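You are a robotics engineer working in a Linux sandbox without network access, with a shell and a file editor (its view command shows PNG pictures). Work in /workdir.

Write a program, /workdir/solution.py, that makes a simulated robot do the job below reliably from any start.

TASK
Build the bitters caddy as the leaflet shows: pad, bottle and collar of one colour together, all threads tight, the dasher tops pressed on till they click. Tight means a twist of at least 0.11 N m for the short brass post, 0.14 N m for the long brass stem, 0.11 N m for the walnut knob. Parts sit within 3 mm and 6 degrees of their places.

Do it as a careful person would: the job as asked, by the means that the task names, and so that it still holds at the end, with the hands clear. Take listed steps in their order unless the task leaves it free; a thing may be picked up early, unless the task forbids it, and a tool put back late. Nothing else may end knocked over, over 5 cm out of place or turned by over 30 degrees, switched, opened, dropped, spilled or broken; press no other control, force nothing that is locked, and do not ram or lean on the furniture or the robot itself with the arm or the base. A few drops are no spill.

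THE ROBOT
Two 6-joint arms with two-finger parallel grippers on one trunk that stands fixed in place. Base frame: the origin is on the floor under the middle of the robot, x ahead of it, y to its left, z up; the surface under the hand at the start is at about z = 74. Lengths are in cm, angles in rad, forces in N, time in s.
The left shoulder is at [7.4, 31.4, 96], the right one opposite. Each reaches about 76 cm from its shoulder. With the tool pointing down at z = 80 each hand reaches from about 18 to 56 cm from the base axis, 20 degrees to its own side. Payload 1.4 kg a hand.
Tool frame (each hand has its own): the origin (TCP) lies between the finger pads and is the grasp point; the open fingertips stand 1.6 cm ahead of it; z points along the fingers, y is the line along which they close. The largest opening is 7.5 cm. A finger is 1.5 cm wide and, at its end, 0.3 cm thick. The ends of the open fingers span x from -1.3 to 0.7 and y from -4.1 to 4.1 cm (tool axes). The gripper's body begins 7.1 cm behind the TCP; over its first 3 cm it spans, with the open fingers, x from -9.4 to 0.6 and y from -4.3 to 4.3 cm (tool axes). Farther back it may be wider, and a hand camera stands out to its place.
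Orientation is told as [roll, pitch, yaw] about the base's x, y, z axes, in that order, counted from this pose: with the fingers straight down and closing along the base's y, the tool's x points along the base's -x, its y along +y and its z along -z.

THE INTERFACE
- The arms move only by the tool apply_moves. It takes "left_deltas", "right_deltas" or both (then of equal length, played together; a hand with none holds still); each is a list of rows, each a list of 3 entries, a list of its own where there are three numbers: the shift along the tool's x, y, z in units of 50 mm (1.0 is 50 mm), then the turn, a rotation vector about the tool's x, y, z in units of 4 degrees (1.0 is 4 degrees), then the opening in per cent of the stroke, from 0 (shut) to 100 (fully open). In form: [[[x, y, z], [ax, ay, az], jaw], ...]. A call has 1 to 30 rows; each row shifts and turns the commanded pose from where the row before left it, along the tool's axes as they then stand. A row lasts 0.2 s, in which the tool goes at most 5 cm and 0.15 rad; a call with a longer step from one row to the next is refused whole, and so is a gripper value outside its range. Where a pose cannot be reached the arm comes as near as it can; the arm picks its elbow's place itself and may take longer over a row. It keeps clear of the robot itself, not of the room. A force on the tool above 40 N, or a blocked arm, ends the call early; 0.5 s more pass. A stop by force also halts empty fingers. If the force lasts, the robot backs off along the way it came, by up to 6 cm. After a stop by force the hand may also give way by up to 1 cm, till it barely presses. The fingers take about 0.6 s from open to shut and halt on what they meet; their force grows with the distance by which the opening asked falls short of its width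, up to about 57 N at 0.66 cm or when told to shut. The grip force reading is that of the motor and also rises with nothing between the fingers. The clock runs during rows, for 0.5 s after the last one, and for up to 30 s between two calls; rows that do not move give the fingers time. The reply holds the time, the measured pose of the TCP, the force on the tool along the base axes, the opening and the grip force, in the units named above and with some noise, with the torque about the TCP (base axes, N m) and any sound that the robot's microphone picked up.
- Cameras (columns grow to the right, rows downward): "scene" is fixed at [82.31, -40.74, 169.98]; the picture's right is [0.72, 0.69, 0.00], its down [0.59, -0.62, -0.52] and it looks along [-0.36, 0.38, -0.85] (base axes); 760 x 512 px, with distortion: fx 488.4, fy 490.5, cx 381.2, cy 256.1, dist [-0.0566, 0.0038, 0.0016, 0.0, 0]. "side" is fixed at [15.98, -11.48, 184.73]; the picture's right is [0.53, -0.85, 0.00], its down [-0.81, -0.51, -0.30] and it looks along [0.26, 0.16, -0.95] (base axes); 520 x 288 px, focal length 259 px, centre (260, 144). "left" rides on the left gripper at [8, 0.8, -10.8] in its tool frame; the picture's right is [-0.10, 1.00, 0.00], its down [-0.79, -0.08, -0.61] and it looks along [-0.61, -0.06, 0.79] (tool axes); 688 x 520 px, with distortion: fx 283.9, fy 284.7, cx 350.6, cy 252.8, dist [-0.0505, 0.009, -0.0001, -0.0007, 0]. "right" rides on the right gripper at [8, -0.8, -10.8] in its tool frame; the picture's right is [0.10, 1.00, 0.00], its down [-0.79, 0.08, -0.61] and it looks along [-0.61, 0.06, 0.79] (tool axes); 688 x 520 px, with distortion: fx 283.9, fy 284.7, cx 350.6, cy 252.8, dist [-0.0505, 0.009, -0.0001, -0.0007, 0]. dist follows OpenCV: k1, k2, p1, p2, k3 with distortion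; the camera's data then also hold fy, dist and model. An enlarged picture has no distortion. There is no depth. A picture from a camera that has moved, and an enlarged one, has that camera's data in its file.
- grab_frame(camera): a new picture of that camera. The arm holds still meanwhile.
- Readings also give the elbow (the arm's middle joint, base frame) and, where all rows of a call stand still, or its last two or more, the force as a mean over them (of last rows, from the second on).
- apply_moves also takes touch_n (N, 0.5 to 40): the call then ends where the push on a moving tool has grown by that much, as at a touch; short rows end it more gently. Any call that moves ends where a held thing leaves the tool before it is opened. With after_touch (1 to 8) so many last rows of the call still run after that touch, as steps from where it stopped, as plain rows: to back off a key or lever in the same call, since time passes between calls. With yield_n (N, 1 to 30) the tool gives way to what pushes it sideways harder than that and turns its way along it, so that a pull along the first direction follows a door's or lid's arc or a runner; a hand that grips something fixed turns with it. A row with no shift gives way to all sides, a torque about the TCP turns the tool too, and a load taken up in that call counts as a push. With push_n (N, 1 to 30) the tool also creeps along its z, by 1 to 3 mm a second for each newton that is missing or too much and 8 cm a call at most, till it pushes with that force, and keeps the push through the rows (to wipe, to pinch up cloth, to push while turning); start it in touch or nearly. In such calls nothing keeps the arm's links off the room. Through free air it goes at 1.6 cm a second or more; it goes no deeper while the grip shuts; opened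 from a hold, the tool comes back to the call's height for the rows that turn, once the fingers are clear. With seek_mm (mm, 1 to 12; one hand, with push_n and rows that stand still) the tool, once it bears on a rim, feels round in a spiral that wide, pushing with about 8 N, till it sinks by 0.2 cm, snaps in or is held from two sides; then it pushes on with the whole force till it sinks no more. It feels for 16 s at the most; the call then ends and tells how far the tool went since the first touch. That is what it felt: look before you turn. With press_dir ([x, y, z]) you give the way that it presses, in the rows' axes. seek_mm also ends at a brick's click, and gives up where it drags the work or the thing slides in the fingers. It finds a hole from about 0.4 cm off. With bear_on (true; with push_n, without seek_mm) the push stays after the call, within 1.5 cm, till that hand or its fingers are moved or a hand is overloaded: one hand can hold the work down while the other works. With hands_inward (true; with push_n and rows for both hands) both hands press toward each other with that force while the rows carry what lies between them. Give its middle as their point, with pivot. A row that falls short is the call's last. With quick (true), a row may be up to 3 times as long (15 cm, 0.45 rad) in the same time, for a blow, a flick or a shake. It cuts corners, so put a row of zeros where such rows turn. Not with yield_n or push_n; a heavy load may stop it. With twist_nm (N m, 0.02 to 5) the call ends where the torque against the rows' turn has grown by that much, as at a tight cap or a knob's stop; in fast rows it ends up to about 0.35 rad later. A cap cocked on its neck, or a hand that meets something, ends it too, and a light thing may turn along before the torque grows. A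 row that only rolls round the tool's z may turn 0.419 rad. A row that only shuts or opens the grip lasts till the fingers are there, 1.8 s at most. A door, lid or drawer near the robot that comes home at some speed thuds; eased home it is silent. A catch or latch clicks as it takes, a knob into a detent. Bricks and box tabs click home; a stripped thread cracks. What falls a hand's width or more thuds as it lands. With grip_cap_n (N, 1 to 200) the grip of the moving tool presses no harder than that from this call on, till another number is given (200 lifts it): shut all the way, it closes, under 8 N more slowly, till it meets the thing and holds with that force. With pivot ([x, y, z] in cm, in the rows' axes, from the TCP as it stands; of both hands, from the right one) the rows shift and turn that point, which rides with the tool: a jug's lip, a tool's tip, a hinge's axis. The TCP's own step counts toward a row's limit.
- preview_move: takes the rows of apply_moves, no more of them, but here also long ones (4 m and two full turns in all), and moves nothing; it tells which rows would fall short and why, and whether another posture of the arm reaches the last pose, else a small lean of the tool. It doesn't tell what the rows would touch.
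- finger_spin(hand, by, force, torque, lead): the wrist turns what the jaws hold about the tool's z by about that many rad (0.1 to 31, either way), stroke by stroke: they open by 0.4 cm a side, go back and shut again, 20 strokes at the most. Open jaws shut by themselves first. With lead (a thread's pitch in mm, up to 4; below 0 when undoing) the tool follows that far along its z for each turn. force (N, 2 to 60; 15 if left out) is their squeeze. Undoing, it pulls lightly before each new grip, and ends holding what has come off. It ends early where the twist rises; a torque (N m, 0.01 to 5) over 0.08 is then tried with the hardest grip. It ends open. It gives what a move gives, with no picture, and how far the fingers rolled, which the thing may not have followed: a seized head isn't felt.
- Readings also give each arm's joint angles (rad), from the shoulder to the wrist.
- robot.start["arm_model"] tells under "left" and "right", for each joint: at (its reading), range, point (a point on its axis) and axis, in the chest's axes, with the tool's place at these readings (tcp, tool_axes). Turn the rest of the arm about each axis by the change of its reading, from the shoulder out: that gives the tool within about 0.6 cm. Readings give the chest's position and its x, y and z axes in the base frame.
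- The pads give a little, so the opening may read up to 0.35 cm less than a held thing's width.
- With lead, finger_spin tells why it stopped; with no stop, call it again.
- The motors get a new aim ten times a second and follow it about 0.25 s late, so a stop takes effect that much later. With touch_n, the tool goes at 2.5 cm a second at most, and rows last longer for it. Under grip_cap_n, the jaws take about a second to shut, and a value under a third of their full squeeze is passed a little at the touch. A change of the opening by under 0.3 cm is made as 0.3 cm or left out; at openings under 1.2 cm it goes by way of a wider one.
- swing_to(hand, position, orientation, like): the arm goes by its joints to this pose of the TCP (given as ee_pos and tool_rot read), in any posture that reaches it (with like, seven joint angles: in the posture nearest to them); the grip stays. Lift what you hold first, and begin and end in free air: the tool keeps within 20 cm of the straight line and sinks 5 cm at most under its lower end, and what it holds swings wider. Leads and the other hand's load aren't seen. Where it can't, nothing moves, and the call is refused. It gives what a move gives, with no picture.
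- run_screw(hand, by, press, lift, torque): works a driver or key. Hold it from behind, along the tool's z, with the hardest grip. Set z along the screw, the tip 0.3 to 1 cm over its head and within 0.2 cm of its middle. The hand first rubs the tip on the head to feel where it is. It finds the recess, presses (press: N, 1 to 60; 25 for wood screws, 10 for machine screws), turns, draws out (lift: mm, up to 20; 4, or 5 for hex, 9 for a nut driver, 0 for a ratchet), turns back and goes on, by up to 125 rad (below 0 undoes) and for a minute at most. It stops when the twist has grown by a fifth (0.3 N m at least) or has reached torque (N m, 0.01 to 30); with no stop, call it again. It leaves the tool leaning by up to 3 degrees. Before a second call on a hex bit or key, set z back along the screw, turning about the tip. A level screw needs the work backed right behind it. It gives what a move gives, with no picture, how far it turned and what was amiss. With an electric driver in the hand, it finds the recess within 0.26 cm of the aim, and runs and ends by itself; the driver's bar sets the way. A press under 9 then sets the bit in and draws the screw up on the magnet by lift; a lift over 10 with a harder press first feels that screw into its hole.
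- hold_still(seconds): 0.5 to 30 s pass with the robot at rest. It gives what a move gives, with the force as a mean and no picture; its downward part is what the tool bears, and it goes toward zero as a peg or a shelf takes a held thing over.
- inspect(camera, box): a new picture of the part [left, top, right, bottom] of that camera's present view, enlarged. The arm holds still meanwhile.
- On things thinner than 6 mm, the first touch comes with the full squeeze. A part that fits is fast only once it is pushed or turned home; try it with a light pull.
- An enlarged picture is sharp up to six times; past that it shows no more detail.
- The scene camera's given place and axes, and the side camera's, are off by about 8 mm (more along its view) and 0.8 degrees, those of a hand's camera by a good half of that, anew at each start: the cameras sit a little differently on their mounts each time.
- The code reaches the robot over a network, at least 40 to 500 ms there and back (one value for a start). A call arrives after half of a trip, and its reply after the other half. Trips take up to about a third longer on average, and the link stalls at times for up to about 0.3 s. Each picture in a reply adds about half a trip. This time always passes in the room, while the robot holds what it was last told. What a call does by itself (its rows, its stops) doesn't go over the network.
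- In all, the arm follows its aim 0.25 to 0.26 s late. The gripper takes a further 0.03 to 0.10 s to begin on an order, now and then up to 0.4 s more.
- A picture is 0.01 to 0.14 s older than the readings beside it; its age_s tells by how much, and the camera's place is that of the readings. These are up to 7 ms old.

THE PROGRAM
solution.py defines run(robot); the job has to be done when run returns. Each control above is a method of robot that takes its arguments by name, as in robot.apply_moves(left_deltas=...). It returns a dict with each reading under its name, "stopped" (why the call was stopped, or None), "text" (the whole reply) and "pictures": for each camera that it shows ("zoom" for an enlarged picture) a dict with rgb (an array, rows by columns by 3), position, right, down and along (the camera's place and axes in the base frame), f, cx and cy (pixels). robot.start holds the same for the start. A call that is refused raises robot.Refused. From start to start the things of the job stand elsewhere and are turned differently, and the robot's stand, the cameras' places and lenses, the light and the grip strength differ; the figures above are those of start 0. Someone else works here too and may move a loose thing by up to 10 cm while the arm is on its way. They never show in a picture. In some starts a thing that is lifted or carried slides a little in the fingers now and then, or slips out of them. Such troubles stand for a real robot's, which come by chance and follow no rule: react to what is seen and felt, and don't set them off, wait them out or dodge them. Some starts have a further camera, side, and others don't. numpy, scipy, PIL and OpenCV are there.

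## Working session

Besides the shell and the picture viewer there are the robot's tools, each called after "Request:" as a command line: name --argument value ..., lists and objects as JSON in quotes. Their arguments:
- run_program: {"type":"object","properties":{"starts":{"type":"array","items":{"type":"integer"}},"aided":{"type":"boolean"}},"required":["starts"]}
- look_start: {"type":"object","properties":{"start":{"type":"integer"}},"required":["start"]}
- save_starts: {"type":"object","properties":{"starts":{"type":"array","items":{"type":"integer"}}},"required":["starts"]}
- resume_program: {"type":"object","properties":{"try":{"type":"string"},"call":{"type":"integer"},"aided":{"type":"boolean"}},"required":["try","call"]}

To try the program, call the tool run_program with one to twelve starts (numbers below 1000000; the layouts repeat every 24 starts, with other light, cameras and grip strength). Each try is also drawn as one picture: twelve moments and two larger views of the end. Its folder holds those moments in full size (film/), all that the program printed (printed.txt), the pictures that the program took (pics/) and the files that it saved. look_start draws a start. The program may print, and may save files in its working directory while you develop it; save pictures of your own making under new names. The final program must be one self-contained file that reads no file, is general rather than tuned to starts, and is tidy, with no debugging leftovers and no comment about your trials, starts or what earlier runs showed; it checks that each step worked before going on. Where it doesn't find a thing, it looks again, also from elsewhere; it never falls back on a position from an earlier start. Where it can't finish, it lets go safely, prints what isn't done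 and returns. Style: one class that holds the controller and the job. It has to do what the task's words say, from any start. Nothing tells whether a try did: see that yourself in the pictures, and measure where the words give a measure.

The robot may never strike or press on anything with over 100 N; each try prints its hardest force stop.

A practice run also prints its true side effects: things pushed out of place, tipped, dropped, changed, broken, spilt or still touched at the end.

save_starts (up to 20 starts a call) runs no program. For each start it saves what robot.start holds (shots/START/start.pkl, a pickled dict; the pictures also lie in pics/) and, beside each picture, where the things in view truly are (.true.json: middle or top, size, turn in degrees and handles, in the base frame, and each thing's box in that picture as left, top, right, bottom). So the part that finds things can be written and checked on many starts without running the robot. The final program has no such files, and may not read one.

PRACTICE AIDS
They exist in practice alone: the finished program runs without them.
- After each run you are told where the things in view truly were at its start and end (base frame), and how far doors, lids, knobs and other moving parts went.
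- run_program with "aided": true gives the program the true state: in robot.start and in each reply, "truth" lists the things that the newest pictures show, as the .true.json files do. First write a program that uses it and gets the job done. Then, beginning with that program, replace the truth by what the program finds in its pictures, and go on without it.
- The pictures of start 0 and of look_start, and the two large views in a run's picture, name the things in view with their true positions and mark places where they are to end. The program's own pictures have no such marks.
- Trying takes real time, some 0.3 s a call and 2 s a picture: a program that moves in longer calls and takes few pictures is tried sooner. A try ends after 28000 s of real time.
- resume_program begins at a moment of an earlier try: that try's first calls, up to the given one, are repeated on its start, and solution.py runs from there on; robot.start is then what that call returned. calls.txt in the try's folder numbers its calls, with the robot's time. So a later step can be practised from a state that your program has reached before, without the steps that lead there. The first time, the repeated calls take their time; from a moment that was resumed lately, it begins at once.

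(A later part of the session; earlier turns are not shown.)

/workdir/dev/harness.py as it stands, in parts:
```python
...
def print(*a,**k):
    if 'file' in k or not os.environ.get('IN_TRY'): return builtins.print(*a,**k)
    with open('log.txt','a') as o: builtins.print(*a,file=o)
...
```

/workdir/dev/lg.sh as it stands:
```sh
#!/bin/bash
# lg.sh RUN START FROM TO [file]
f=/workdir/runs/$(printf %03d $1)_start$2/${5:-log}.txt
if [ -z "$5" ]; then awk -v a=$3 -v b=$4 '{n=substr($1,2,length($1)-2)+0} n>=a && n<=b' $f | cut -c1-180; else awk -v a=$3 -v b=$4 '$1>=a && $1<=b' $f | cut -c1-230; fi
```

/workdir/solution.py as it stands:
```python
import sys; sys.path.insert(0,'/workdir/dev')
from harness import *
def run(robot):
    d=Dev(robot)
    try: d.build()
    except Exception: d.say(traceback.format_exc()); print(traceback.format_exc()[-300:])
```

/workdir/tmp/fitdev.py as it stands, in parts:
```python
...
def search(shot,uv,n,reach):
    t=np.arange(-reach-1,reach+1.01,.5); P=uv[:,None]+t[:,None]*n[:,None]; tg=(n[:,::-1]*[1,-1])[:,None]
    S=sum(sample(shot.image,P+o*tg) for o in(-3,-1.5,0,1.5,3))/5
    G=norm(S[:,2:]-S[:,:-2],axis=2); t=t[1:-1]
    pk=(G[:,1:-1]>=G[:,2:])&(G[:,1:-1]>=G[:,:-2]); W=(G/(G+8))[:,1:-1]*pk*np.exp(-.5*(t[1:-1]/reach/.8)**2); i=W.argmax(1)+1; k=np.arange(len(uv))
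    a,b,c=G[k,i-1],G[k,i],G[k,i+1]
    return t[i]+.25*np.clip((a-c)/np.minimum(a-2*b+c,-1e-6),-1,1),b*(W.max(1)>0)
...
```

Request:
run_program --starts '[160,164,165,167,168,171]'

```text
start 160: the program ran to its end; ended at 2551 s after 968 calls; force stops 0; side effects: none; picture: runs/036_start160/film.png
truly, at the start (base frame, cm): marble caddy base middle [54.4, 2.5, 75.4], turned 47.0 degrees; walnut gallery plate middle [58.8, -32.8, 75.4], turned -91.0 degrees; orange bitters bottle middle [61.3, 33.3, 79.9], turned -90.0 degrees; orange neck collar middle [46.9, 36.6, 75.0], turned -96.0 degrees; red bitters bottle middle [61.3, 45.7, 79.9], turned -90.0 degrees; red neck collar middle [52.8, 27.1, 75.0], turned -90.0 degrees; green bitters bottle middle [61.3, 27.1, 79.9], turned -90.0 degrees; green neck collar middle [48.5, 44.9, 75.0], turned -162.0 degrees; blue bitters bottle middle [58.4, 39.0, 79.9], turned -70.0 degrees; blue neck collar middle [52.8, 33.3, 75.0], turned -90.0 degrees; short brass post middle [57.0, -44.7, 77.6], turned -91.0 degrees; long brass stem middle [62.5, -44.9, 78.4], turned -91.0 degrees; walnut knob middle [46.5, -45.0, 75.8], turned -91.0 degrees; steel dasher top middle [42.2, 43.9, 76.0], turned 52.0 degrees; steel dasher top middle [26.9, 34.9, 75.5], turned 135.0 degrees; steel dasher top middle [35.6, -24.0, 75.5], turned 101.0 degrees
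truly, at the end (base frame, cm): marble caddy base middle [29.9, 1.4, 75.4], turned 49.0 degrees; walnut gallery plate middle [29.9, 1.5, 80.5], turned -43.0 degrees; orange bitters bottle middle [30.2, -4.3, 80.6], turned -143.0 degrees; orange neck collar middle [30.2, -4.3, 83.9], turned 175.0 degrees; red bitters bottle middle [35.5, 1.8, 80.6], turned -152.0 degrees; red neck collar middle [35.5, 1.8, 83.9], turned -104.0 degrees; green bitters bottle middle [29.5, 7.3, 80.6], turned -131.0 degrees; green neck collar middle [29.5, 7.3, 83.9], turned 156.0 degrees; blue bitters bottle middle [24.0, 1.1, 80.6], turned -128.0 degrees; blue neck collar middle [24.0, 1.2, 84.0], turned -164.0 degrees; short brass post middle [29.9, 1.4, 79.1], turned -3.0 degrees; long brass stem middle [29.9, 1.4, 85.3], turned -34.0 degrees; walnut knob middle [29.9, 1.4, 89.7], turned 72.0 degrees; steel dasher top middle [35.5, 1.8, 86.3], turned -101.0 degrees; steel dasher top middle [30.2, -4.3, 86.3], turned 15.0 degrees; steel dasher top middle [24.0, 1.2, 86.3], turned 178.0 degrees
The caddy is built.

start 164: the program ran to its end; ended at 2492 s after 1005 calls; force stops 0; side effects: none; picture: runs/036_start164/film.png
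truly, at the start (base frame, cm): marble caddy base middle [54.1, 1.4, 75.4], turned -34.0 degrees; walnut gallery plate middle [58.9, -29.4, 75.4], turned -94.0 degrees; orange bitters bottle middle [61.3, 33.3, 79.9], turned -90.0 degrees; orange neck collar middle [52.8, 39.5, 75.0], turned -90.0 degrees; red bitters bottle middle [61.3, 45.7, 79.9], turned -90.0 degrees; red neck collar middle [50.9, 25.8, 75.0], turned -95.0 degrees; green bitters bottle middle [61.3, 27.1, 79.9], turned -90.0 degrees; green neck collar middle [52.8, 45.7, 75.0], turned -90.0 degrees; blue bitters bottle middle [61.3, 39.5, 79.9], turned -90.0 degrees; blue neck collar middle [49.5, 30.9, 75.0], turned 93.0 degrees; short brass post middle [48.9, -24.9, 75.4], turned 118.0 degrees; long brass stem middle [61.1, -42.8, 78.4], turned -93.0 degrees; walnut knob middle [45.1, -42.6, 75.8], turned -93.0 degrees; steel dasher top middle [29.8, 44.6, 75.5], turned -174.0 degrees; steel dasher top middle [45.3, 30.2, 76.0], turned -90.0 degrees; steel dasher top middle [35.1, -26.4, 75.5], turned 57.0 degrees
truly, at the end (base frame, cm): marble caddy base middle [32.2, -0.3, 75.4], turned -44.0 degrees; walnut gallery plate middle [32.2, -0.2, 80.5], turned -45.0 degrees; orange bitters bottle middle [26.4, -0.2, 80.6], turned -149.0 degrees; orange neck collar middle [26.4, -0.2, 83.9], turned -159.0 degrees; red bitters bottle middle [32.2, -6.0, 80.6], turned -146.0 degrees; red neck collar middle [32.2, -6.0, 83.9], turned -76.0 degrees; green bitters bottle middle [37.9, -0.2, 80.6], turned -120.0 degrees; green neck collar middle [37.8, -0.1, 83.9], turned -130.0 degrees; blue bitters bottle middle [32.0, 5.6, 80.6], turned -149.0 degrees; blue neck collar middle [32.0, 5.6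, 83.9], turned 52.0 degrees; short brass post middle [32.2, -0.3, 79.1], turned 58.0 degrees; long brass stem middle [32.2, -0.3, 85.3], turned -34.0 degrees; walnut knob middle [32.2, -0.3, 89.7], turned 43.0 degrees; steel dasher top middle [32.2, -6.0, 86.3], turned 1.0 degrees; steel dasher top middle [26.4, -0.2, 86.3], turned -120.0 degrees; steel dasher top middle [32.0, 5.6, 86.3], turned -163.0 degrees
The caddy is built.

start 165: the program ran to its end; ended at 2586 s after 1061 calls; force stops 0; side effects: none; picture: runs/036_start165/film.png
truly, at the start (base frame, cm): marble caddy base middle [42.1, 8.5, 75.4], turned -91.0 degrees; walnut gallery plate middle [59.7, -31.3, 75.4], turned -93.0 degrees; orange bitters bottle middle [61.4, 33.0, 79.9], turned -92.0 degrees; orange neck collar middle [50.2, 38.1, 75.0], turned 179.0 degrees; red bitters bottle middle [61.9, 45.4, 79.9], turned -92.0 degrees; red neck collar middle [49.5, 26.2, 75.0], turned -180.0 degrees; green bitters bottle middle [61.2, 26.8, 79.9], turned -92.0 degrees; green neck collar middle [53.4, 45.7, 75.0], turned -92.0 degrees; blue bitters bottle middle [61.6, 39.2, 79.9], turned -92.0 degrees; blue neck collar middle [50.0, 33.2, 75.0], turned -172.0 degrees; short brass post middle [53.8, -43.6, 75.4], turned -132.0 degrees; long brass stem middle [63.0, -43.6, 78.4], turned -93.0 degrees; walnut knob middle [47.0, -43.1, 75.8], turned -93.0 degrees; steel dasher top middle [45.7, 39.7, 76.0], turned -92.0 degrees; steel dasher top middle [45.3, 30.5, 76.0], turned -92.0 degrees; steel dasher top middle [33.3, -29.2, 75.5], turned -21.0 degrees
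truly, at the end (base frame, cm): marble caddy base middle [32.9, 0.5, 75.4], turned -135.0 degrees; walnut gallery plate middle [32.8, 0.5, 80.5], turned -47.0 degrees; orange bitters bottle middle [32.9, 6.3, 80.6], turned -135.0 degrees; orange neck collar middle [32.8, 6.4, 83.9], turned -166.0 degrees; red bitters bottle middle [27.1, 0.7, 80.6], turned -171.0 degrees; red neck collar middle [27.1, 0.7, 83.9], turned 136.0 degrees; green bitters bottle middle [32.8, -5.2, 80.6], turned -136.0 degrees; green neck collar middle [32.7, -5.3, 83.9], turned -149.0 degrees; blue bitters bottle middle [38.7, 0.5, 80.6], turned -152.0 degrees; blue neck collar middle [38.7, 0.5, 83.9], turned 141.0 degrees; short brass post middle [32.9, 0.5, 79.1], turned 45.0 degrees; long brass stem middle [32.9, 0.5, 85.3], turned -63.0 degrees; walnut knob middle [32.9, 0.5, 89.7], turned 17.0 degrees; steel dasher top middle [27.1, 0.7, 86.3], turned -123.0 degrees; steel dasher top middle [32.8, -5.2, 86.3], turned 116.0 degrees; steel dasher top middle [32.9, 6.3, 86.3], turned 162.0 degrees
The caddy is built.

start 167: the program ran to its end; ended at 2353 s after 1003 calls; force stops 0; side effects: none; picture: runs/036_start167/film.png
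truly, at the start (base frame, cm): marble caddy base middle [48.6, 13.1, 75.4], turned -118.0 degrees; walnut gallery plate middle [58.1, -28.9, 75.4], turned -92.0 degrees; orange bitters bottle middle [61.3, 38.3, 79.9], turned -90.0 degrees; orange neck collar middle [52.8, 44.5, 75.0], turned -90.0 degrees; red bitters bottle middle [61.3, 50.7, 79.9], turned -90.0 degrees; red neck collar middle [52.8, 32.1, 75.0], turned -90.0 degrees; green bitters bottle middle [61.3, 32.1, 79.9], turned -90.0 degrees; green neck collar middle [52.8, 50.7, 75.0], turned -90.0 degrees; blue bitters bottle middle [61.3, 44.5, 79.9], turned -90.0 degrees; blue neck collar middle [52.8, 38.3, 75.0], turned -90.0 degrees; short brass post middle [51.8, -42.2, 75.4], turned 38.0 degrees; long brass stem middle [61.7, -41.1, 78.4], turned -92.0 degrees; walnut knob middle [45.7, -41.0, 75.8], turned -92.0 degrees; steel dasher top middle [42.3, 49.2, 76.0], turned 99.0 degrees; steel dasher top middle [45.3, 35.2, 76.0], turned -90.0 degrees; steel dasher top middle [35.1, -26.4, 75.5], turned 73.0 degrees
truly, at the end (base frame, cm): marble caddy base middle [32.0, 1.7, 75.4], turned -137.0 degrees; walnut gallery plate middle [32.0, 1.6, 80.5], turned -48.0 degrees; orange bitters bottle middle [32.1, 7.4, 80.6], turned -137.0 degrees; orange neck collar middle [32.1, 7.3, 83.9], turned -43.0 degrees; red bitters bottle middle [26.1, 1.9, 80.6], turned 176.0 degrees; red neck collar middle [26.1, 1.9, 83.9], turned -155.0 degrees; green bitters bottle middle [31.7, -4.1, 80.6], turned -128.0 degrees; green neck collar middle [31.7, -4.0, 83.9], turned -139.0 degrees; blue bitters bottle middle [37.8, 1.4, 80.6], turned -156.0 degrees; blue neck collar middle [37.8, 1.4, 83.9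], turned -151.0 degrees; short brass post middle [32.0, 1.7, 79.1], turned 17.0 degrees; long brass stem middle [32.0, 1.7, 85.3], turned -36.0 degrees; walnut knob middle [32.0, 1.7, 89.7], turned 21.0 degrees; steel dasher top middle [31.7, -4.1, 86.3], turned 71.0 degrees; steel dasher top middle [26.1, 1.9, 86.3], turned -150.0 degrees; steel dasher top middle [37.8, 1.4, 86.3], turned 56.0 degrees
The caddy is built.

start 168: the program ran to its end; ended at 2322 s after 994 calls; force stops 0; side effects: none; picture: runs/036_start168/film.png
truly, at the start (base frame, cm): marble caddy base middle [43.2, 9.0, 75.4], turned 157.0 degrees; walnut gallery plate middle [58.6, -26.2, 75.4], turned -87.0 degrees; orange bitters bottle middle [61.3, 38.3, 79.9], turned -90.0 degrees; orange neck collar middle [46.7, 47.4, 75.0], turned -41.0 degrees; red bitters bottle middle [61.3, 50.7, 79.9], turned -90.0 degrees; red neck collar middle [56.3, 30.8, 75.0], turned 93.0 degrees; green bitters bottle middle [61.3, 32.1, 79.9], turned -90.0 degrees; green neck collar middle [52.8, 50.7, 75.0], turned -90.0 degrees; blue bitters bottle middle [61.3, 44.5, 79.9], turned -90.0 degrees; blue neck collar middle [50.6, 36.5, 75.0], turned 147.0 degrees; short brass post middle [57.7, -38.2, 77.6], turned -87.0 degrees; long brass stem middle [63.2, -37.9, 78.4], turned -87.0 degrees; walnut knob middle [47.2, -39.3, 75.8], turned -87.0 degrees; steel dasher top middle [27.2, 38.8, 75.5], turned 37.0 degrees; steel dasher top middle [45.3, 35.2, 76.0], turned -90.0 degrees; steel dasher top middle [35.4, -24.6, 75.5], turned 101.0 degrees
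truly, at the end (base frame, cm): marble caddy base middle [33.1, -0.1, 75.4], turned 137.0 degrees; walnut gallery plate middle [33.1, -0.1, 80.5], turned -44.0 degrees; orange bitters bottle middle [38.9, 0.2, 80.6], turned -147.0 degrees; orange neck collar middle [38.9, 0.2, 83.9], turned -144.0 degrees; red bitters bottle middle [32.9, 5.8, 80.6], turned -146.0 degrees; red neck collar middle [32.9, 5.8, 83.9], turned 149.0 degrees; green bitters bottle middle [27.4, -0.3, 80.6], turned -148.0 degrees; green neck collar middle [27.3, -0.2, 83.9], turned -85.0 degrees; blue bitters bottle middle [33.3, -5.9, 80.6], turned -165.0 degrees; blue neck collar middle [33.4, -5.8, 83.9], turned 138.0 degrees; short brass post middle [33.1, -0.1, 79.1], turned -5.0 degrees; long brass stem middle [33.1, -0.1, 85.3], turned -49.0 degrees; walnut knob middle [33.1, -0.1, 89.7], turned 95.0 degrees; steel dasher top middle [32.9, 5.8, 86.3], turned -38.0 degrees; steel dasher top middle [38.9, 0.2, 86.3], turned -176.0 degrees; steel dasher top middle [27.4, -0.3, 86.3], turned 137.0 degrees
The caddy is built.

start 171: the program ran to its end; ended at 2340 s after 993 calls; force stops 0; side effects: none; picture: runs/036_start171/film.png
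truly, at the start (base frame, cm): marble caddy base middle [52.1, 3.4, 75.4], turned 119.0 degrees; walnut gallery plate middle [58.6, -30.4, 75.4], turned -90.0 degrees; orange bitters bottle middle [61.3, 33.3, 79.9], turned -90.0 degrees; orange neck collar middle [52.8, 39.5, 75.0], turned -90.0 degrees; red bitters bottle middle [61.3, 45.7, 79.9], turned -90.0 degrees; red neck collar middle [55.8, 25.8, 75.0], turned -118.0 degrees; green bitters bottle middle [61.3, 27.1, 79.9], turned -90.0 degrees; green neck collar middle [52.8, 45.7, 75.0], turned -90.0 degrees; blue bitters bottle middle [61.3, 39.5, 79.9], turned -90.0 degrees; blue neck collar middle [50.7, 32.3, 75.0], turned -166.0 degrees; short brass post middle [52.8, -42.3, 75.4], turned 56.0 degrees; long brass stem middle [62.6, -42.4, 78.4], turned -90.0 degrees; walnut knob middle [46.6, -42.9, 75.8], turned -90.0 degrees; steel dasher top middle [46.3, 44.8, 76.0], turned -50.0 degrees; steel dasher top middle [45.3, 30.2, 76.0], turned -90.0 degrees; steel dasher top middle [45.8, -24.2, 76.0], turned -116.0 degrees
truly, at the end (base frame, cm): marble caddy base middle [31.1, -0.1, 75.4], turned 136.0 degrees; walnut gallery plate middle [31.1, -0.1, 80.5], turned -47.0 degrees; orange bitters bottle middle [36.9, 0.0, 80.6], turned -137.0 degrees; orange neck collar middle [36.9, 0.0, 83.9], turned -122.0 degrees; red bitters bottle middle [31.1, 5.7, 80.6], turned -153.0 degrees; red neck collar middle [31.1, 5.8, 84.0], turned -136.0 degrees; green bitters bottle middle [25.3, 0.0, 80.6], turned -148.0 degrees; green neck collar middle [25.3, 0.0, 83.9], turned -165.0 degrees; blue bitters bottle middle [31.1, -5.8, 80.6], turned -171.0 degrees; blue neck collar middle [31.1, -5.8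, 83.9], turned 168.0 degrees; short brass post middle [31.1, -0.1, 79.1], turned 75.0 degrees; long brass stem middle [31.1, 0.0, 85.3], turned -53.0 degrees; walnut knob middle [31.1, 0.0, 89.7], turned 54.0 degrees; steel dasher top middle [36.9, 0.0, 86.3], turned 10.0 degrees; steel dasher top middle [31.1, 5.7, 86.3], turned -153.0 degrees; steel dasher top middle [25.3, 0.0, 86.3], turned -87.0 degrees
The caddy is built.
```

```bash
cd /workdir; cp tmp/final_v1.py solution.py; for s in 160 164 165 167 168 171; do echo "== $s"; grep -B7 "SETBACK" runs/036_start$s/log.txt | cut -c1-160; done
```

```text
== 160
[273] ===== green bottle done t=708 cpu=48
[273] install red bottle
[274]   hold [62.3 44.4 84.7] tilt 37 q [-0.25  0.94  1.07  0.56  1.63  0.11]
[278]     saw red bottle True 0.87 [ 0.09 -0.05  0.   -0.16 -0.01 -1.3 ]
[278]   hold [62.4 44.4 84.7] tilt 37 q [-0.26  0.95  1.06  0.56  1.61  0.09]
[281]     saw red bottle True 0.82 [-0.05  0.11  0.04 -0.06  0.17  0.12]
[286] STOPPED stopped in row 10 (left hand): the held thing left the tool; the commanded pose is now the measured one
[286] SETBACK stopped in row 10 (left hand): the held thing left the tool; the commanded pose is now the measured one
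== 164
[145]     caddy True 0.94 [-0.13 -0.02  0.14 -0.01  0.07  0.17]
[148]     caddy True 0.96 [ 0.02 -0.07  0.   -0.02  0.07 -0.11]
[154] PROBE near post right heading 27 fk [ 0.4 -0.2 12. ]
[156] PROBE wiggle0 post right heading 28 fk [-0.2  0.   5.4]
[158] PROBE down post right heading 27 fk [-0.7  0.1  4.8]
[159] PROBE turned post right heading -24 fk [ 1.6 -1.7  0.9]
[160] PROBE pulled post right heading -24 fk [ 6.4 -0.5  8.8]
[160] SETBACK the brass post hasn't caught its thread
== 165
[524]     caddy True 0.48 [-0.24  0.1  -0.08  0.03 -0.01 -0.04]
[524]     saw brass stem True 1.06 [ 0.06 -0.12 -0.13  0.2   0.19 -0.05]
[524]   confirm [ 0.04  0.13 -0.13 -0.28  0.01 -0.05]
[524] ===== brass stem done t=1257 cpu=74
[524] install blue collar
[527]   hold [49.3 33.5 75.8] tilt 0 q [-0.06  1.01  1.21  0.86  1.6  -0.01]
[530]     saw blue collar False 0.0 [0. 0. 0. 0. 0. 0.]
[530] SETBACK the blue collar isn't where it was
--
[973]   stroke 11 2.1 0.07
[974]   stroke 11 3.15 0.1
[982]   stroke 12 1.05 0.1
[983]   stroke 12 2.1 0.14
[984]   stroke 12 3.15 0.25
[985]   stroke 12 3.35 0.17
[993] STOPPED stopped in row 14 (right hand): the held thing left the tool; the commanded pose is now the measured one
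[993] SETBACK stopped in row 14 (right hand): the held thing left the tool; the commanded pose is now the measured one
--
[995] install knob
[1000]     caddy True 0.44 [-0.04  0.02 -0.    0.03 -0.05  0.07]
[1003]   stroke 0 1.05 0.07
[1004]   stroke 0 2.1 0.04
[1005]   stroke 0 3.15 0.08
[1013]   stroke 1 1.05 0.07
[1014] STOPPED stopped in row 1 (right hand): the held thing left the tool; the commanded pose is now the measured one
[1014] SETBACK stopped in row 1 (right hand): the held thing left the tool; the commanded pose is now the measured one
[1014] ===== before regain t=2467 cpu=102
[1016] install knob
[1021]     caddy True 0.43 [ 0.04 -0.05 -0.03 -0.05 -0.03 -0.13]
[1024]   stroke 0 1.05 0.06
[1025]   stroke 0 2.1 0.04
[1026]   stroke 0 3.15 0.06
[1034] STOPPED stopped in row 14 (right hand): the held thing left the tool; the commanded pose is now the measured one
[1034] SETBACK stopped in row 14 (right hand): the held thing left the tool; the commanded pose is now the measured one
== 167
== 168
[347] PROBE near plate right heading 0 fk [-0.3  0.  29.2]
[349] PROBE wiggle0 plate right heading 0 fk [ 1.2  0.1 26.6]
[350] PROBE wiggle0.8 plate right heading 0 fk [ 1.7 -0.6 26.8]
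[351] PROBE wiggle1.6 plate right heading 0 fk [ 2.2 -1.8 26.7]
[352] PROBE wiggle2.4 plate right heading 0 fk [ 2.2 -2.5 26.8]
[353] PROBE wiggle3.2 plate right heading 0 fk [ 2.7 -3.  26.9]
[353] PROBE down plate right heading 0 fk [ 2.7 -3.  26.9]
[353] SETBACK the plate doesn't go on
--
[367] PROBE near plate right heading -1 fk [ 0.2  0.6 29.8]
[369] PROBE wiggle0 plate right heading 0 fk [ 1.  -0.1 26.8]
[370] PROBE wiggle0.8 plate right heading 0 fk [ 1.5 -0.3 26.9]
[371] PROBE wiggle1.6 plate right heading 0 fk [ 1.7 -0.4 27. ]
[372] PROBE wiggle2.4 plate right heading 0 fk [ 1.9 -0.8 26.9]
[373] PROBE wiggle3.2 plate right heading 0 fk [ 2.2 -1.1 26.9]
[373] PROBE down plate right heading 0 fk [ 2.2 -1.1 26.9]
[373] SETBACK the plate doesn't go on
--
[386] PROBE near plate right heading -1 fk [-0.3  0.4 29.8]
[388] PROBE wiggle0 plate right heading 0 fk [ 1.4 -0.6 26.8]
[389] PROBE wiggle0.8 plate right heading 0 fk [ 1.8 -0.9 26.8]
[390] PROBE wiggle1.6 plate right heading 0 fk [ 2.3 -1.1 26.9]
[391] PROBE wiggle2.4 plate right heading 0 fk [ 2.3 -1.6 27.2]
[392] PROBE wiggle3.2 plate right heading 0 fk [ 2.6 -0.9 27. ]
[392] PROBE down plate right heading 0 fk [ 2.6 -0.9 27. ]
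[392] SETBACK the plate doesn't go on
--
[521] ===== brass stem done t=1212 cpu=53
[521] install blue collar
[524]   hold [49.6 38.2 75.8] tilt 0 q [-0.22  1.02  1.19  0.85  1.5   0.31]
[527]     saw blue collar True 0.8 [-0.17 -0.38  0.5   0.26 -0.08 -2.2 ]
[527]     saw red collar True 1.16 [-0.26 -0.06  0.06  0.15  0.15  0.33]
[527]   hold [49.5 37.8 76.3] tilt 0 q [-0.21  1.    1.21  0.85  1.51  0.28]
[531]     saw blue collar True 0.78 [ 0.01  0.02 -0.02  0.08  1.47 -0.7 ]
[535] SETBACK the fingers missed the blue collar
[535] ===== before regain t=1244 cpu=53
[537] install blue collar
[538]   hold [49.5 37.8 76.2] tilt 2 q [-0.13  1.01  1.18  0.88  1.51 -0.44]
[542]     saw blue collar False 0.0 [0. 0. 0. 0. 0. 0.]
[542] SETBACK the blue collar isn't where it was
== 171
```

```bash
cd /workdir; dev/lg.sh 36 160 281 330 trace | cut -c1-200 | head -60; dev/lg.sh 36 160 281 330 | cut -c1-200
```

```text
282 apply l 3 t 727.2 [61.5, 45.03, 87.09] [-0.024, -0.578, 0.368] w 3.4 0.0 F [1.0, -0.3, 2.1] [-0.05, 0.03, -0.03]
283 apply l 6 t 729.4 [61.53, 45.08, 84.47] [-0.024, -0.576, 0.368] w 3.4 0.0 F [0.9, -0.6, 2.2] [-0.02, 0.02, -0.03]
284 apply l 14 t 733.0 [61.41, 44.92, 84.08] [-0.018, -0.571, 0.366] w 3.4 0.2 F [-0.1, 0.2, -0.1] [-0.01, 0.05, 0.01]
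285 apply l 2 t 734.9 [61.34, 44.86, 84.14] [-0.019, -0.567, 0.366] w 1.68 49.8 F [-3.11, -0.59, 0.22] [-0.06, -0.03, -0.04]
286 apply l 10 t 738.1 [61.41, 44.95, 88.43] [-0.017, -0.569, 0.365] w 0.0 44.5 F [2.3, 0.9, 1.6] [-0.04, 0.06, 0.0] stopped in row 10 (left hand): the held thing left the tool; the commanded pose is 
287 apply l 2 t 739.6 [61.39, 44.92, 88.38] [-0.017, -0.569, 0.365] w 1.2 0.1 F [2.92, 1.12, 0.75] [0.01, 0.01, 0.0]
288 apply l 12 t 742.8 [61.21, 44.83, 92.55] [-0.014, -0.551, 0.363] w 1.2 0.1 F [-12.4, -2.3, -4.8] [0.02, -0.1, -0.05]
289 swing l 0 t 744.0 [61.22, 44.87, 92.64] [-0.016, -0.555, 0.365] w 1.2 0.1 F [1.2, 0.8, 0.1] [0.01, 0.07, -0.01]
290 apply l 6 t 746.1 [48.99, 42.0, 96.43] [0.01, -0.29, 0.421] w 1.2 0.1 F [5.4, 0.7, 1.4] [-0.01, -0.06, -0.05]
292 apply l 4 t 749.9 [47.4, 48.52, 94.89] [-0.006, -0.414, 0.578] w 1.2 0.0 F [6.3, 1.8, 1.1] [0.0, 0.05, 0.06]
294 apply l 2 t 752.3 [47.37, 48.53, 94.9] [-0.005, -0.412, 0.579] w 3.4 0.0 F [2.33, 0.6, -0.23] [-0.01, -0.04, -0.01]
295 apply l 7 t 754.5 [60.49, 45.37, 87.66] [-0.021, -0.569, 0.404] w 3.4 0.1 F [-12.1, -2.7, -1.5] [-0.03, 0.04, 0.04]
296 apply l 14 t 758.2 [60.53, 45.24, 87.15] [-0.017, -0.56, 0.405] w 3.4 0.0 F [-0.6, 0.1, -0.9] [-0.02, -0.01, -0.05]
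298 apply l 2 t 760.1 [61.09, 45.15, 88.18] [-0.012, -0.576, 0.387] w 3.4 0.2 F [-7.0, -1.2, -1.2] [-0.03, -0.06, 0.03]
299 apply l 14 t 763.8 [61.06, 45.06, 88.12] [-0.018, -0.577, 0.391] w 3.4 0.0 F [3.0, 0.7, 0.7] [-0.03, 0.03, 0.05]
300 apply l 14 t 767.4 [60.88, 45.02, 87.71] [-0.014, -0.567, 0.389] w 3.4 0.0 F [-4.0, -1.1, -2.3] [0.0, -0.03, 0.0]
302 apply l 3 t 769.4 [60.94, 45.21, 86.54] [-0.017, -0.58, 0.393] w 3.4 0.1 F [0.8, -0.3, 1.6] [0.01, 0.05, 0.07]
303 apply l 6 t 771.5 [60.96, 45.3, 84.03] [-0.017, -0.581, 0.394] w 3.4 0.1 F [0.2, -1.2, 0.9] [-0.01, 0.05, 0.07]
304 apply l 14 t 775.1 [60.87, 45.18, 83.78] [-0.016, -0.574, 0.395] w 3.4 0.2 F [3.2, 1.1, 0.6] [0.02, 0.05, 0.0]
305 apply l 2 t 777.0 [60.88, 45.13, 83.77] [-0.016, -0.573, 0.394] w 1.68 50.0 F [1.41, 0.27, -0.27] [0.04, -0.04, -0.01]
306 apply l 10 t 779.8 [60.37, 44.99, 87.2] [-0.012, -0.541, 0.393] w 1.68 50.0 F [0.1, -0.5, -3.7] [0.0, -0.04, 0.03]
307 apply l 24 t 785.7 [35.44, 3.04, 88.59] [-0.04, -0.545, -0.567] w 1.68 49.1 F [-1.2, 3.0, 0.1] [0.03, 0.03, -0.07]
308 apply l 4 t 787.3 [35.46, 3.09, 87.23] [-0.04, -0.546, -0.565] w 1.68 49.0 F [0.5, -0.9, 1.9] [0.03, 0.06, -0.02]
309 apply l 14 t 791.0 [35.63, 3.1, 87.17] [-0.035, -0.55, -0.571] w 1.68 49.4 F [-0.1, 0.5, -1.0] [0.0, 0.0, -0.01]
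310 apply l 14 t 794.7 [35.62, 3.0, 87.35] [-0.035, -0.558, -0.572] w 1.68 48.9 F [0.6, 1.5, -1.8] [-0.02, 0.0, 0.01]
311 apply l 14 t 798.3 [35.72, 2.88, 87.6] [-0.038, -0.565, -0.572] w 1.68 48.7 F [0.7, -0.7, -0.2] [0.03, 0.02, -0.01]
313 apply l 7 t 801.2 [35.76, 2.98, 86.38] [-0.051, -0.576, -0.569] w 1.68 48.8 F [0.1, -0.8, 0.3] [0.08, 0.03, 0.04]
314 apply l 14 t 804.9 [35.79, 2.92, 86.33] [-0.051, -0.576, -0.565] w 1.68 49.4 F [-0.2, 0.7, -2.5] [-0.03, -0.04, -0.01]
316 apply l 2 t 806.7 [35.75, 2.97, 86.26] [-0.047, -0.576, -0.57] w 1.68 48.5 F [1.9, -2.9, -2.1] [0.03, 0.06, 0.04]
317 apply l 14 t 810.3 [35.72, 2.83, 86.45] [-0.054, -0.578, -0.569] w 1.68 48.9 F [0.1, -0.7, -1.3] [0.02, 0.02, 0.03]
318 apply l 6 t 812.4 [35.7, 2.84, 85.79] [-0.052, -0.579, -0.569] w 1.68 49.0 F [0.4, 0.6, 1.2] [0.06, 0.04, 0.04]
319 apply l 14 t 816.0 [35.72, 2.85, 85.44] [-0.053, -0.579, -0.574] w 1.68 49.3 F [4.7, -4.9, -2.8] [-0.04, -0.05, 0.04]
320 apply l 3 t 817.4 [35.71, 2.79, 85.24] [-0.052, -0.576, -0.564] w 1.68 48.6 F [-4.1, 4.8, 1.1] [-0.02, -0.02, -0.09]
321 apply l 10 t 820.5 [35.74, 2.89, 85.22] [-0.052, -0.579, -0.571] w 1.68 49.1 F [-0.8, 0.3, 0.1] [0.0, -0.03, 0.03]
322 apply l 8 t 822.9 [35.76, 2.84, 85.23] [-0.052, -0.579, -0.568] w 1.68 48.7 F [0.3, -0.7, -0.7] [0.01, -0.01, -0.02]
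323 apply l 2 t 824.4 [35.78, 2.86, 85.23] [-0.054, -0.579, -0.567] w 2.88 0.0 F [-0.8, 0.1, -0.37] [0.03, 0.0, 0.0]
324 apply l 7 t 826.6 [36.07, 2.67, 89.74] [-0.059, -0.599, -0.56] w 2.88 0.0 F [-0.8, 0.0, -3.6] [-0.01, -0.13, 0.02]
326 apply l 2 t 828.8 [36.05, 2.64, 89.77] [-0.059, -0.599, -0.56] w 3.36 0.0 F [-0.42, 0.69, -2.8] [-0.01, -0.04, -0.03]
327 swing l 0 t 829.9 [36.03, 2.61, 89.74] [-0.059, -0.597, -0.562] w 3.36 0.0 F [0.7, -0.7, 0.5] [0.0, 0.02, -0.01]
328 apply l 18 t 834.3 [61.05, 32.85, 87.94] [-0.023, -0.491, 0.099] w 3.36 0.0 F [-9.0, -1.0, -1.4] [0.0, 0.05, 0.09]
329 apply l 14 t 838.0 [61.0, 32.86, 87.62] [-0.025, -0.484, 0.101] w 3.36 0.2 F [-3.2, 0.5, -0.1] [0.02, -0.01, 0.0]
[281]     saw red bottle True 0.82 [-0.05  0.11  0.04 -0.06  0.17  0.12]
[286] STOPPED stopped in row 10 (left hand): the held thing left the tool; the commanded pose is now the measured one
[286] SETBACK stopped in row 10 (left hand): the held thing left the tool; the commanded pose is now the measured one
[286] ===== before regain t=738 cpu=48
[288] install red bottle
[291]   recognise red bottle None
[293]   recognise red bottle [62.2 45.3 73.8  0.8 -0.1 -0.9]
[294]   hold [61.6 45.  84.3] tilt 36 q [-0.27  0.92  1.12  0.53  1.63  0.12]
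[297]     saw red bottle True 0.79 [ 0.31 -0.33  0.31  0.2  -0.02 -0.62]
[297]   hold [61.9 44.6 84.6] tilt 36 q [-0.26  0.93  1.1   0.54  1.63  0.11]
[301]     saw red bottle True 0.83 [-0.1   0.2   0.1   0.02 -0.12  0.1 ]
[312]     held 1.16 [ 0.26  0.04  0.29 -0.23  0.45  0.16] grasp [   5.9    0.     9.1   18.9 -142.4   -5.9]
[312]     caddy True 0.64 [-0.09 -0.05  0.14 -0.31  0.01 -0.41]
[315]     caddy True 0.63 [ 0.02  0.03  0.05 -0.   -0.07 -0.04]
[317] PROBE near bottle left heading 2 fk [ 0.2 -0.6 11.3]
[319] PROBE wiggle0 bottle left heading 1 fk [ 0.1 -0.4  1.4]
[321] PROBE down bottle left heading 1 fk [-0.1  0.2 -0.8]
[325]     caddy True 0.78 [ 0.11 -0.03 -0.03  0.27  0.03  0.61]
[325]     saw red bottle True 1.03 [ 0.21 -0.18 -0.04 -1.6  -2.   -0.11]
[325]   confirm [   0.     -0.31   -0.11   -1.71   -2.49 -105.05]
[325] ===== red bottle done t=827 cpu=52
[325] install orange bottle
[326]   hold [62.  32.2 84.4] tilt 32 q [-0.06  0.92  1.08  0.65  1.57  0.04]
[330]     saw orange bottle True 0.9 [ 0.06  0.08  0.3   0.46  0.19 -0.38]
[330]   hold [62.1 32.2 84.7] tilt 32 q [-0.05  0.93  1.06  0.67  1.57  0.03]
```

```bash
cd /workdir; dev/lg.sh 36 168 318 425 | cut -c1-170
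```

```text
[318] PROBE down bottle left heading 1 fk [ 0.1  0.7 -1.1]
[322]     caddy True 0.61 [ 0.03 -0.07  0.08  0.   -0.07 -0.14]
[322]     saw orange bottle True 1.02 [ 0.17 -0.2   0.04 -1.67 -1.83 -0.06]
[322]   confirm [ -0.28  -0.04  -0.04   3.59   0.57 165.22]
[322] ===== orange bottle done t=725 cpu=46
[322] install plate
[325]   hold [ 58.4 -25.4  76.5] tilt 22 q [0.07 1.07 1.09 0.66 1.57 0.01]
[328]     saw plate True 1.12 [ 0.1   0.28  0.16 -0.38 -0.27 -0.17]
[328]     saw brass stem True 1.13 [ 0.1   0.14  0.22  0.32 -0.53 -0.05]
[328]   hold [ 58.5 -25.1  76.7] tilt 22 q [0.07 1.07 1.08 0.66 1.58 0.01]
[331]     saw plate True 1.1 [-0.03 -0.01 -0.   -0.01 -0.01 -0.01]
[340]     held 1.05 [-0.    0.06  0.03 -0.02  0.   -0.02] grasp [   0.6    0.1    2.4   -0.4 -157.6    0.1]
[340]     caddy True 0.69 [ 0.05  0.19 -0.18  0.23  0.34 -0.37]
[345]     caddy True 0.54 [-0.22  0.07  0.11 -0.36  0.    0.12]
[347] PROBE near plate right heading 0 fk [-0.3  0.  29.2]
[349] PROBE wiggle0 plate right heading 0 fk [ 1.2  0.1 26.6]
[350] PROBE wiggle0.8 plate right heading 0 fk [ 1.7 -0.6 26.8]
[351] PROBE wiggle1.6 plate right heading 0 fk [ 2.2 -1.8 26.7]
[352] PROBE wiggle2.4 plate right heading 0 fk [ 2.2 -2.5 26.8]
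[353] PROBE wiggle3.2 plate right heading 0 fk [ 2.7 -3.  26.9]
[353] PROBE down plate right heading 0 fk [ 2.7 -3.  26.9]
[353] SETBACK the plate doesn't go on
[353] ===== before regain t=800 cpu=47
[354] install plate
[358]     held 1.06 [ 0.    0.   -0.    0.01  0.07 -0.  ] grasp [   0.6    0.1    2.4   -0.4 -157.6    0.1]
[358]     caddy True 0.7 [ 0.14  0.01 -0.09  0.39 -0.03 -0.05]
[363]     caddy True 0.56 [-0.   -0.02  0.08 -0.05  0.   -0.02]
[367] PROBE near plate right heading -1 fk [ 0.2  0.6 29.8]
[369] PROBE wiggle0 plate right heading 0 fk [ 1.  -0.1 26.8]
[370] PROBE wiggle0.8 plate right heading 0 fk [ 1.5 -0.3 26.9]
[371] PROBE wiggle1.6 plate right heading 0 fk [ 1.7 -0.4 27. ]
[372] PROBE wiggle2.4 plate right heading 0 fk [ 1.9 -0.8 26.9]
[373] PROBE wiggle3.2 plate right heading 0 fk [ 2.2 -1.1 26.9]
[373] PROBE down plate right heading 0 fk [ 2.2 -1.1 26.9]
[373] SETBACK the plate doesn't go on
[373] ===== before regain t=851 cpu=48
[374] install plate
[378]     held 1.08 [ 0.   -0.    0.    0.01  0.11  0.01] grasp [   0.7    0.1    2.4   -0.4 -157.5    0.1]
[378]     caddy True 0.67 [ 0.    0.03 -0.06  0.07 -0.   -0.  ]
[384]     caddy True 0.54 [-0.04 -0.08  0.05 -0.55  0.09 -0.15]
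[386] PROBE near plate right heading -1 fk [-0.3  0.4 29.8]
[388] PROBE wiggle0 plate right heading 0 fk [ 1.4 -0.6 26.8]
[389] PROBE wiggle0.8 plate right heading 0 fk [ 1.8 -0.9 26.8]
[390] PROBE wiggle1.6 plate right heading 0 fk [ 2.3 -1.1 26.9]
[391] PROBE wiggle2.4 plate right heading 0 fk [ 2.3 -1.6 27.2]
[392] PROBE wiggle3.2 plate right heading 0 fk [ 2.6 -0.9 27. ]
[392] PROBE down plate right heading 0 fk [ 2.6 -0.9 27. ]
[392] SETBACK the plate doesn't go on
[392] ===== before regain t=899 cpu=49
[393] install plate
[397]     held 1.07 [ 0.    0.   -0.    0.01  0.11 -0.  ] grasp [   0.7    0.1    2.4   -0.4 -157.3    0.1]
[397]     caddy True 0.67 [ 0.08  0.07 -0.07  0.51 -0.04  0.06]
[402]     caddy True 0.55 [-0.13 -0.01  0.08 -0.52  0.05  0.01]
[405] PROBE near plate right heading -1 fk [-0.   0.2 29.4]
[407] PROBE wiggle0 plate right heading 0 fk [-1.7  0.1 17.4]
[409] PROBE down plate right heading -1 fk [-1.3 -0.1  0.8]
[413]     caddy True 0.6 [ 0.01  0.17  0.09  0.68 -0.09  0.16]
[413]     saw plate True 0.93 [ 0.04 -0.01 -0.04  0.03 -0.28 -0.01]
[413]   confirm [ -0.05   0.09   0.05  -0.09  -0.03 -90.09]
[413] ===== plate done t=944 cpu=50
[413] install brass stem
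[414]   hold [ 63.2 -36.7  81. ] tilt 36 q [-0.15  1.    1.11  0.47  1.49 -0.12]
[418]     saw brass stem True 1.11 [-0.05 -0.22 -0.15 -0.34  0.39 -0.25]
[418]   hold [ 63.2 -36.9  80.9] tilt 36 q [-0.15  1.01  1.1   0.48  1.5  -0.12]
[421]     saw brass stem True 1.1 [-0.01  0.06 -0.03  0.01  0.17  2.17]
```

```bash
cd /workdir; cat > tmp/q.py <<'E'
import glob,re,numpy as np,collections
np.set_printoptions(precision=1,suppress=True,linewidth=200)
rows=collections.defaultdict(list)
for f in sorted(glob.glob('runs/03[0136]_*/log.txt')):
    seq=[]
    for l in open(f):
        m=re.search(r'PROBE (\S+) (\w+) (\w+) heading (\S+) fk \[(.*)\]',l)
        if m:
            v=np.array(m[5].split(),float)
            if m[1]=='near': seq=[]
            seq.append((m[1],v))
            if m[1]=='down': rows[m[2]].append((f[5:-8],m[3],seq))
for k,R in rows.items():
    rest={'plate':0,'bottle':0,'collar':0,'post':3.7,'stem':3.7,'knob':7.5,'dasher':3}[k]
    ok=[r for r in R if r[2][-1][1][2]<rest+2.5]
    D=np.array([r[2][-1][1] for r in ok]); print(k,len(R),'ok',len(ok),'down mean',D.mean(0),'sd',D.std(0),'wiggles',collections.Counter(len(r[2])-2 for r in ok))
    if k=='plate':
        for r in R: print('  ',r[0],r[1],'near',r[2][0][1],'w0',r[2][1][1],'n',len(r[2])-2,'down',r[2][-1][1])
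    else:
        for r in R:
            if not any(r is o for o in ok): print('  FAIL',r[0],r[1],'near',r[2][0][1],'w0',r[2][1][1],'n',len(r[2])-2,'down',r[2][-1][1])
E
python3 tmp/q.py
```

```text
post 36 ok 33 down mean [ 1.7 -1.2  2.8] sd [0.7 0.8 0.9] wiggles Counter({3: 29, 5: 2, 4: 2})
  FAIL 031_start128 right near [ 0.1 -0.5 10.7] w0 [-1.8 -0.2  4.1] n 3 down [ 6.3 -0.8  9.5]
  FAIL 033_start142 right near [ 0.5 -0.4 12.3] w0 [-0.5 -1.   5.1] n 3 down [ 4.9  1.7 12.8]
  FAIL 036_start164 right near [ 0.4 -0.2 12. ] w0 [-0.2  0.   5.4] n 3 down [ 6.4 -0.5  8.8]
bottle 139 ok 134 down mean [-0.6  0.2 -0.2] sd [1.  0.6 0.5] wiggles Counter({1: 132, 2: 2})
  FAIL 030_start100 left near [ 0.4 -0.4 11.4] w0 [ 1.  -0.6  6.4] n 5 down [5.8 4.3 6.8]
  FAIL 031_start128 left near [ 0.8 -0.2 11.9] w0 [1.  0.3 7.3] n 5 down [4.7 6.3 7.4]
  FAIL 031_start134 left near [ 0.1 -0.9 10.5] w0 [3.6 0.1 7.6] n 5 down [5.3 6.  8.4]
  FAIL 031_start134 left near [-1.   0.  11.5] w0 [1.3 0.3 7. ] n 5 down [6.2 5.4 7.3]
  FAIL 031_start135 left near [ 0.4  0.4 10.4] w0 [-0.   0.8  5.9] n 5 down [3.4 6.1 6.2]
plate 36 ok 31 down mean [-1.1 -0.   0.5] sd [0.5 0.5 0.4] wiggles Counter({1: 31})
   030_start100 right near [ 0.4 -0.1 30.3] w0 [-0.9  0.1 18.8] n 1 down [-1.   0.1  0.1]
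   030_start102 right near [ 0.4  0.3 29.1] w0 [-1.7  0.4 18.2] n 1 down [-1.   0.2  1. ]
   030_start103 right near [-0.  -0.2 30.1] w0 [-1.5 -1.2 17.4] n 1 down [-1.  -1.1  0.4]
   030_start113 right near [-0.1  0.1 28.4] w0 [-0.8 -0.5 19.4] n 1 down [-0.6  0.1  0.3]
   030_start114 right near [-0.2 -0.1 29.9] w0 [-0.8  0.5 19. ] n 1 down [-0.9  1.   0.9]
   030_start96 right near [ 0.2 -0.  29.6] w0 [-1.6 -1.  17. ] n 1 down [-1.   0.2 -0.3]
   030_start97 right near [-0.2 -0.4 29.1] w0 [-1.3 -0.7 17.7] n 1 down [-1.5 -0.5  0.8]
   030_start99 right near [ 0.  -0.5 29.9] w0 [-0.9 -0.8 18.1] n 1 down [-0.9  0.4  0.4]
   031_start123 right near [ 0.4  0.  29.5] w0 [-1.3 -0.  18.4] n 1 down [-1.6  0.1  0.7]
   031_start125 right near [ 0.1  0.4 29.4] w0 [-0.4  0.1 18.4] n 1 down [-0.6  0.  -0.1]
   031_start131 right near [-0.4 -0.1 30. ] w0 [-0.9 -0.5 17.3] n 1 down [-1.1 -0.1  0.6]
   031_start132 right near [ 0.7 -0.4 30.2] w0 [-0.8 -0.6 19.5] n 1 down [-1.  -0.6 -0.3]
   031_start134 right near [-0.1 -0.4 29.6] w0 [-1.5 -1.1 18. ] n 1 down [-0.9  1.1  0.6]
   031_start135 right near [ 0.2 -0.3 29.7] w0 [-0.9 -0.4 19.2] n 1 down [-0.7 -0.2  0.1]
   031_start136 right near [-0.3  0.7 29.6] w0 [-1.6 -0.9 18.6] n 1 down [-1.6 -0.8  0.1]
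   031_start139 right near [-0.1 -0.1 29.5] w0 [-1.4 -0.6 17.4] n 1 down [-1.8 -1.2  0.5]
   031_start141 right near [ 0.6  0.3 30. ] w0 [ 0.6  0.7 26.8] n 5 down [ 2.7 -2.1 27.2]
   031_start141 right near [ 0.7 -0.  29.3] w0 [-1.1 -1.5 18.7] n 1 down [-1.4 -0.4  1.5]
   033_start129 right near [ 0.4  0.1 29.5] w0 [ 1.5 -0.6 27.2] n 5 down [ 2.7 -1.9 27.5]
   033_start129 right near [ 0.  -0.  30.2] w0 [-1.1 -0.8 18.4] n 1 down [-1.2  0.1  0.6]
   033_start133 right near [-0.6  0.1 29.5] w0 [-2.1  0.  17.9] n 1 down [-1.9  0.4  0.5]
   033_start140 right near [ 0.6  0.1 29.3] w0 [-1.1 -0.3 19. ] n 1 down [-1.4  0.3  1.8]
   033_start142 right near [ 0.   0.2 28.5] w0 [-1.3  0.7 18.5] n 1 down [-0.8  0.2  0.5]
   033_start143 right near [ 0.  -0.3 29.2] w0 [-2.  -0.7 17.4] n 1 down [-0.4  0.4  0.4]
   033_start146 right near [ 0.1 -0.4 29.7] w0 [-1.5 -0.6 18.6] n 1 down [-1.6  0.4  0.1]
   033_start152 right near [-0.4  0.7 30.4] w0 [-1.4 -0.5 19.6] n 1 down [-1.9 -0.6  0.8]
   033_start154 right near [-0.4 -0.  29.9] w0 [-1.  -0.4 18.6] n 1 down [-0.8 -0.3  0.3]
   036_start160 right near [ 0.2  0.2 29. ] w0 [-1.5  0.1 19. ] n 1 down [-0.6 -0.1  0.3]
   036_start164 right near [ 0.2  0.2 29.9] w0 [-1.5 -0.5 18.3] n 1 down [-0.6  0.2  0.3]
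   036_start165 right near [ 0.7 -0.  29.6] w0 [-1.8 -1.2 18. ] n 1 down [-1.7 -0.3  0.4]
   036_start167 right near [-0.6 -0.  28.7] w0 [-0.7 -0.7 19. ] n 1 down [-0.6  0.5  0. ]
   036_start168 right near [-0.3  0.  29.2] w0 [ 1.2  0.1 26.6] n 5 down [ 2.7 -3.  26.9]
   036_start168 right near [ 0.2  0.6 29.8] w0 [ 1.  -0.1 26.8] n 5 down [ 2.2 -1.1 26.9]
   036_start168 right near [-0.3  0.4 29.8] w0 [ 1.4 -0.6 26.8] n 5 down [ 2.6 -0.9 27. ]
   036_start168 right near [-0.   0.2 29.4] w0 [-1.7  0.1 17.4] n 1 down [-1.3 -0.1  0.8]
   036_start171 right near [ 0.   0.7 29.5] w0 [-2.2 -0.  19.3] n 1 down [-2.1 -0.7  0.8]
stem 31 ok 31 down mean [ 2.2 -2.4  4.3] sd [0.6 1.  0.4] wiggles Counter({3: 29, 4: 1, 5: 1})
collar 124 ok 124 down mean [-0.5 -0.2 -0.4] sd [0.5 0.6 0.5] wiggles Counter({1: 123, 2: 1})
dasher 124 ok 123 down mean [-0.2 -0.   0. ] sd [0.6 1.  0.5] wiggles Counter({1: 118, 2: 2, 4: 2, 3: 1})
  FAIL 030_start114 right near [ 0.1  0.1 14.8] w0 [-0.9 -0.1 11. ] n 5 down [ 1.9 -7.8 11.5]
knob 32 ok 30 down mean [ 0.3 -1.   8. ] sd [0.8 0.9 0.8] wiggles Counter({4: 30})
  FAIL 031_start139 right near [-0.6 -0.4 11.6] w0 [ 0.4 -0.9  7.4] n 4 down [ 1.8 -2.3 17.9]
  FAIL 033_start152 right near [ 0.7  0.2 11.6] w0 [ 1.5 -0.   9.5] n 4 down [ 2.2 -4.2 16.6]
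```

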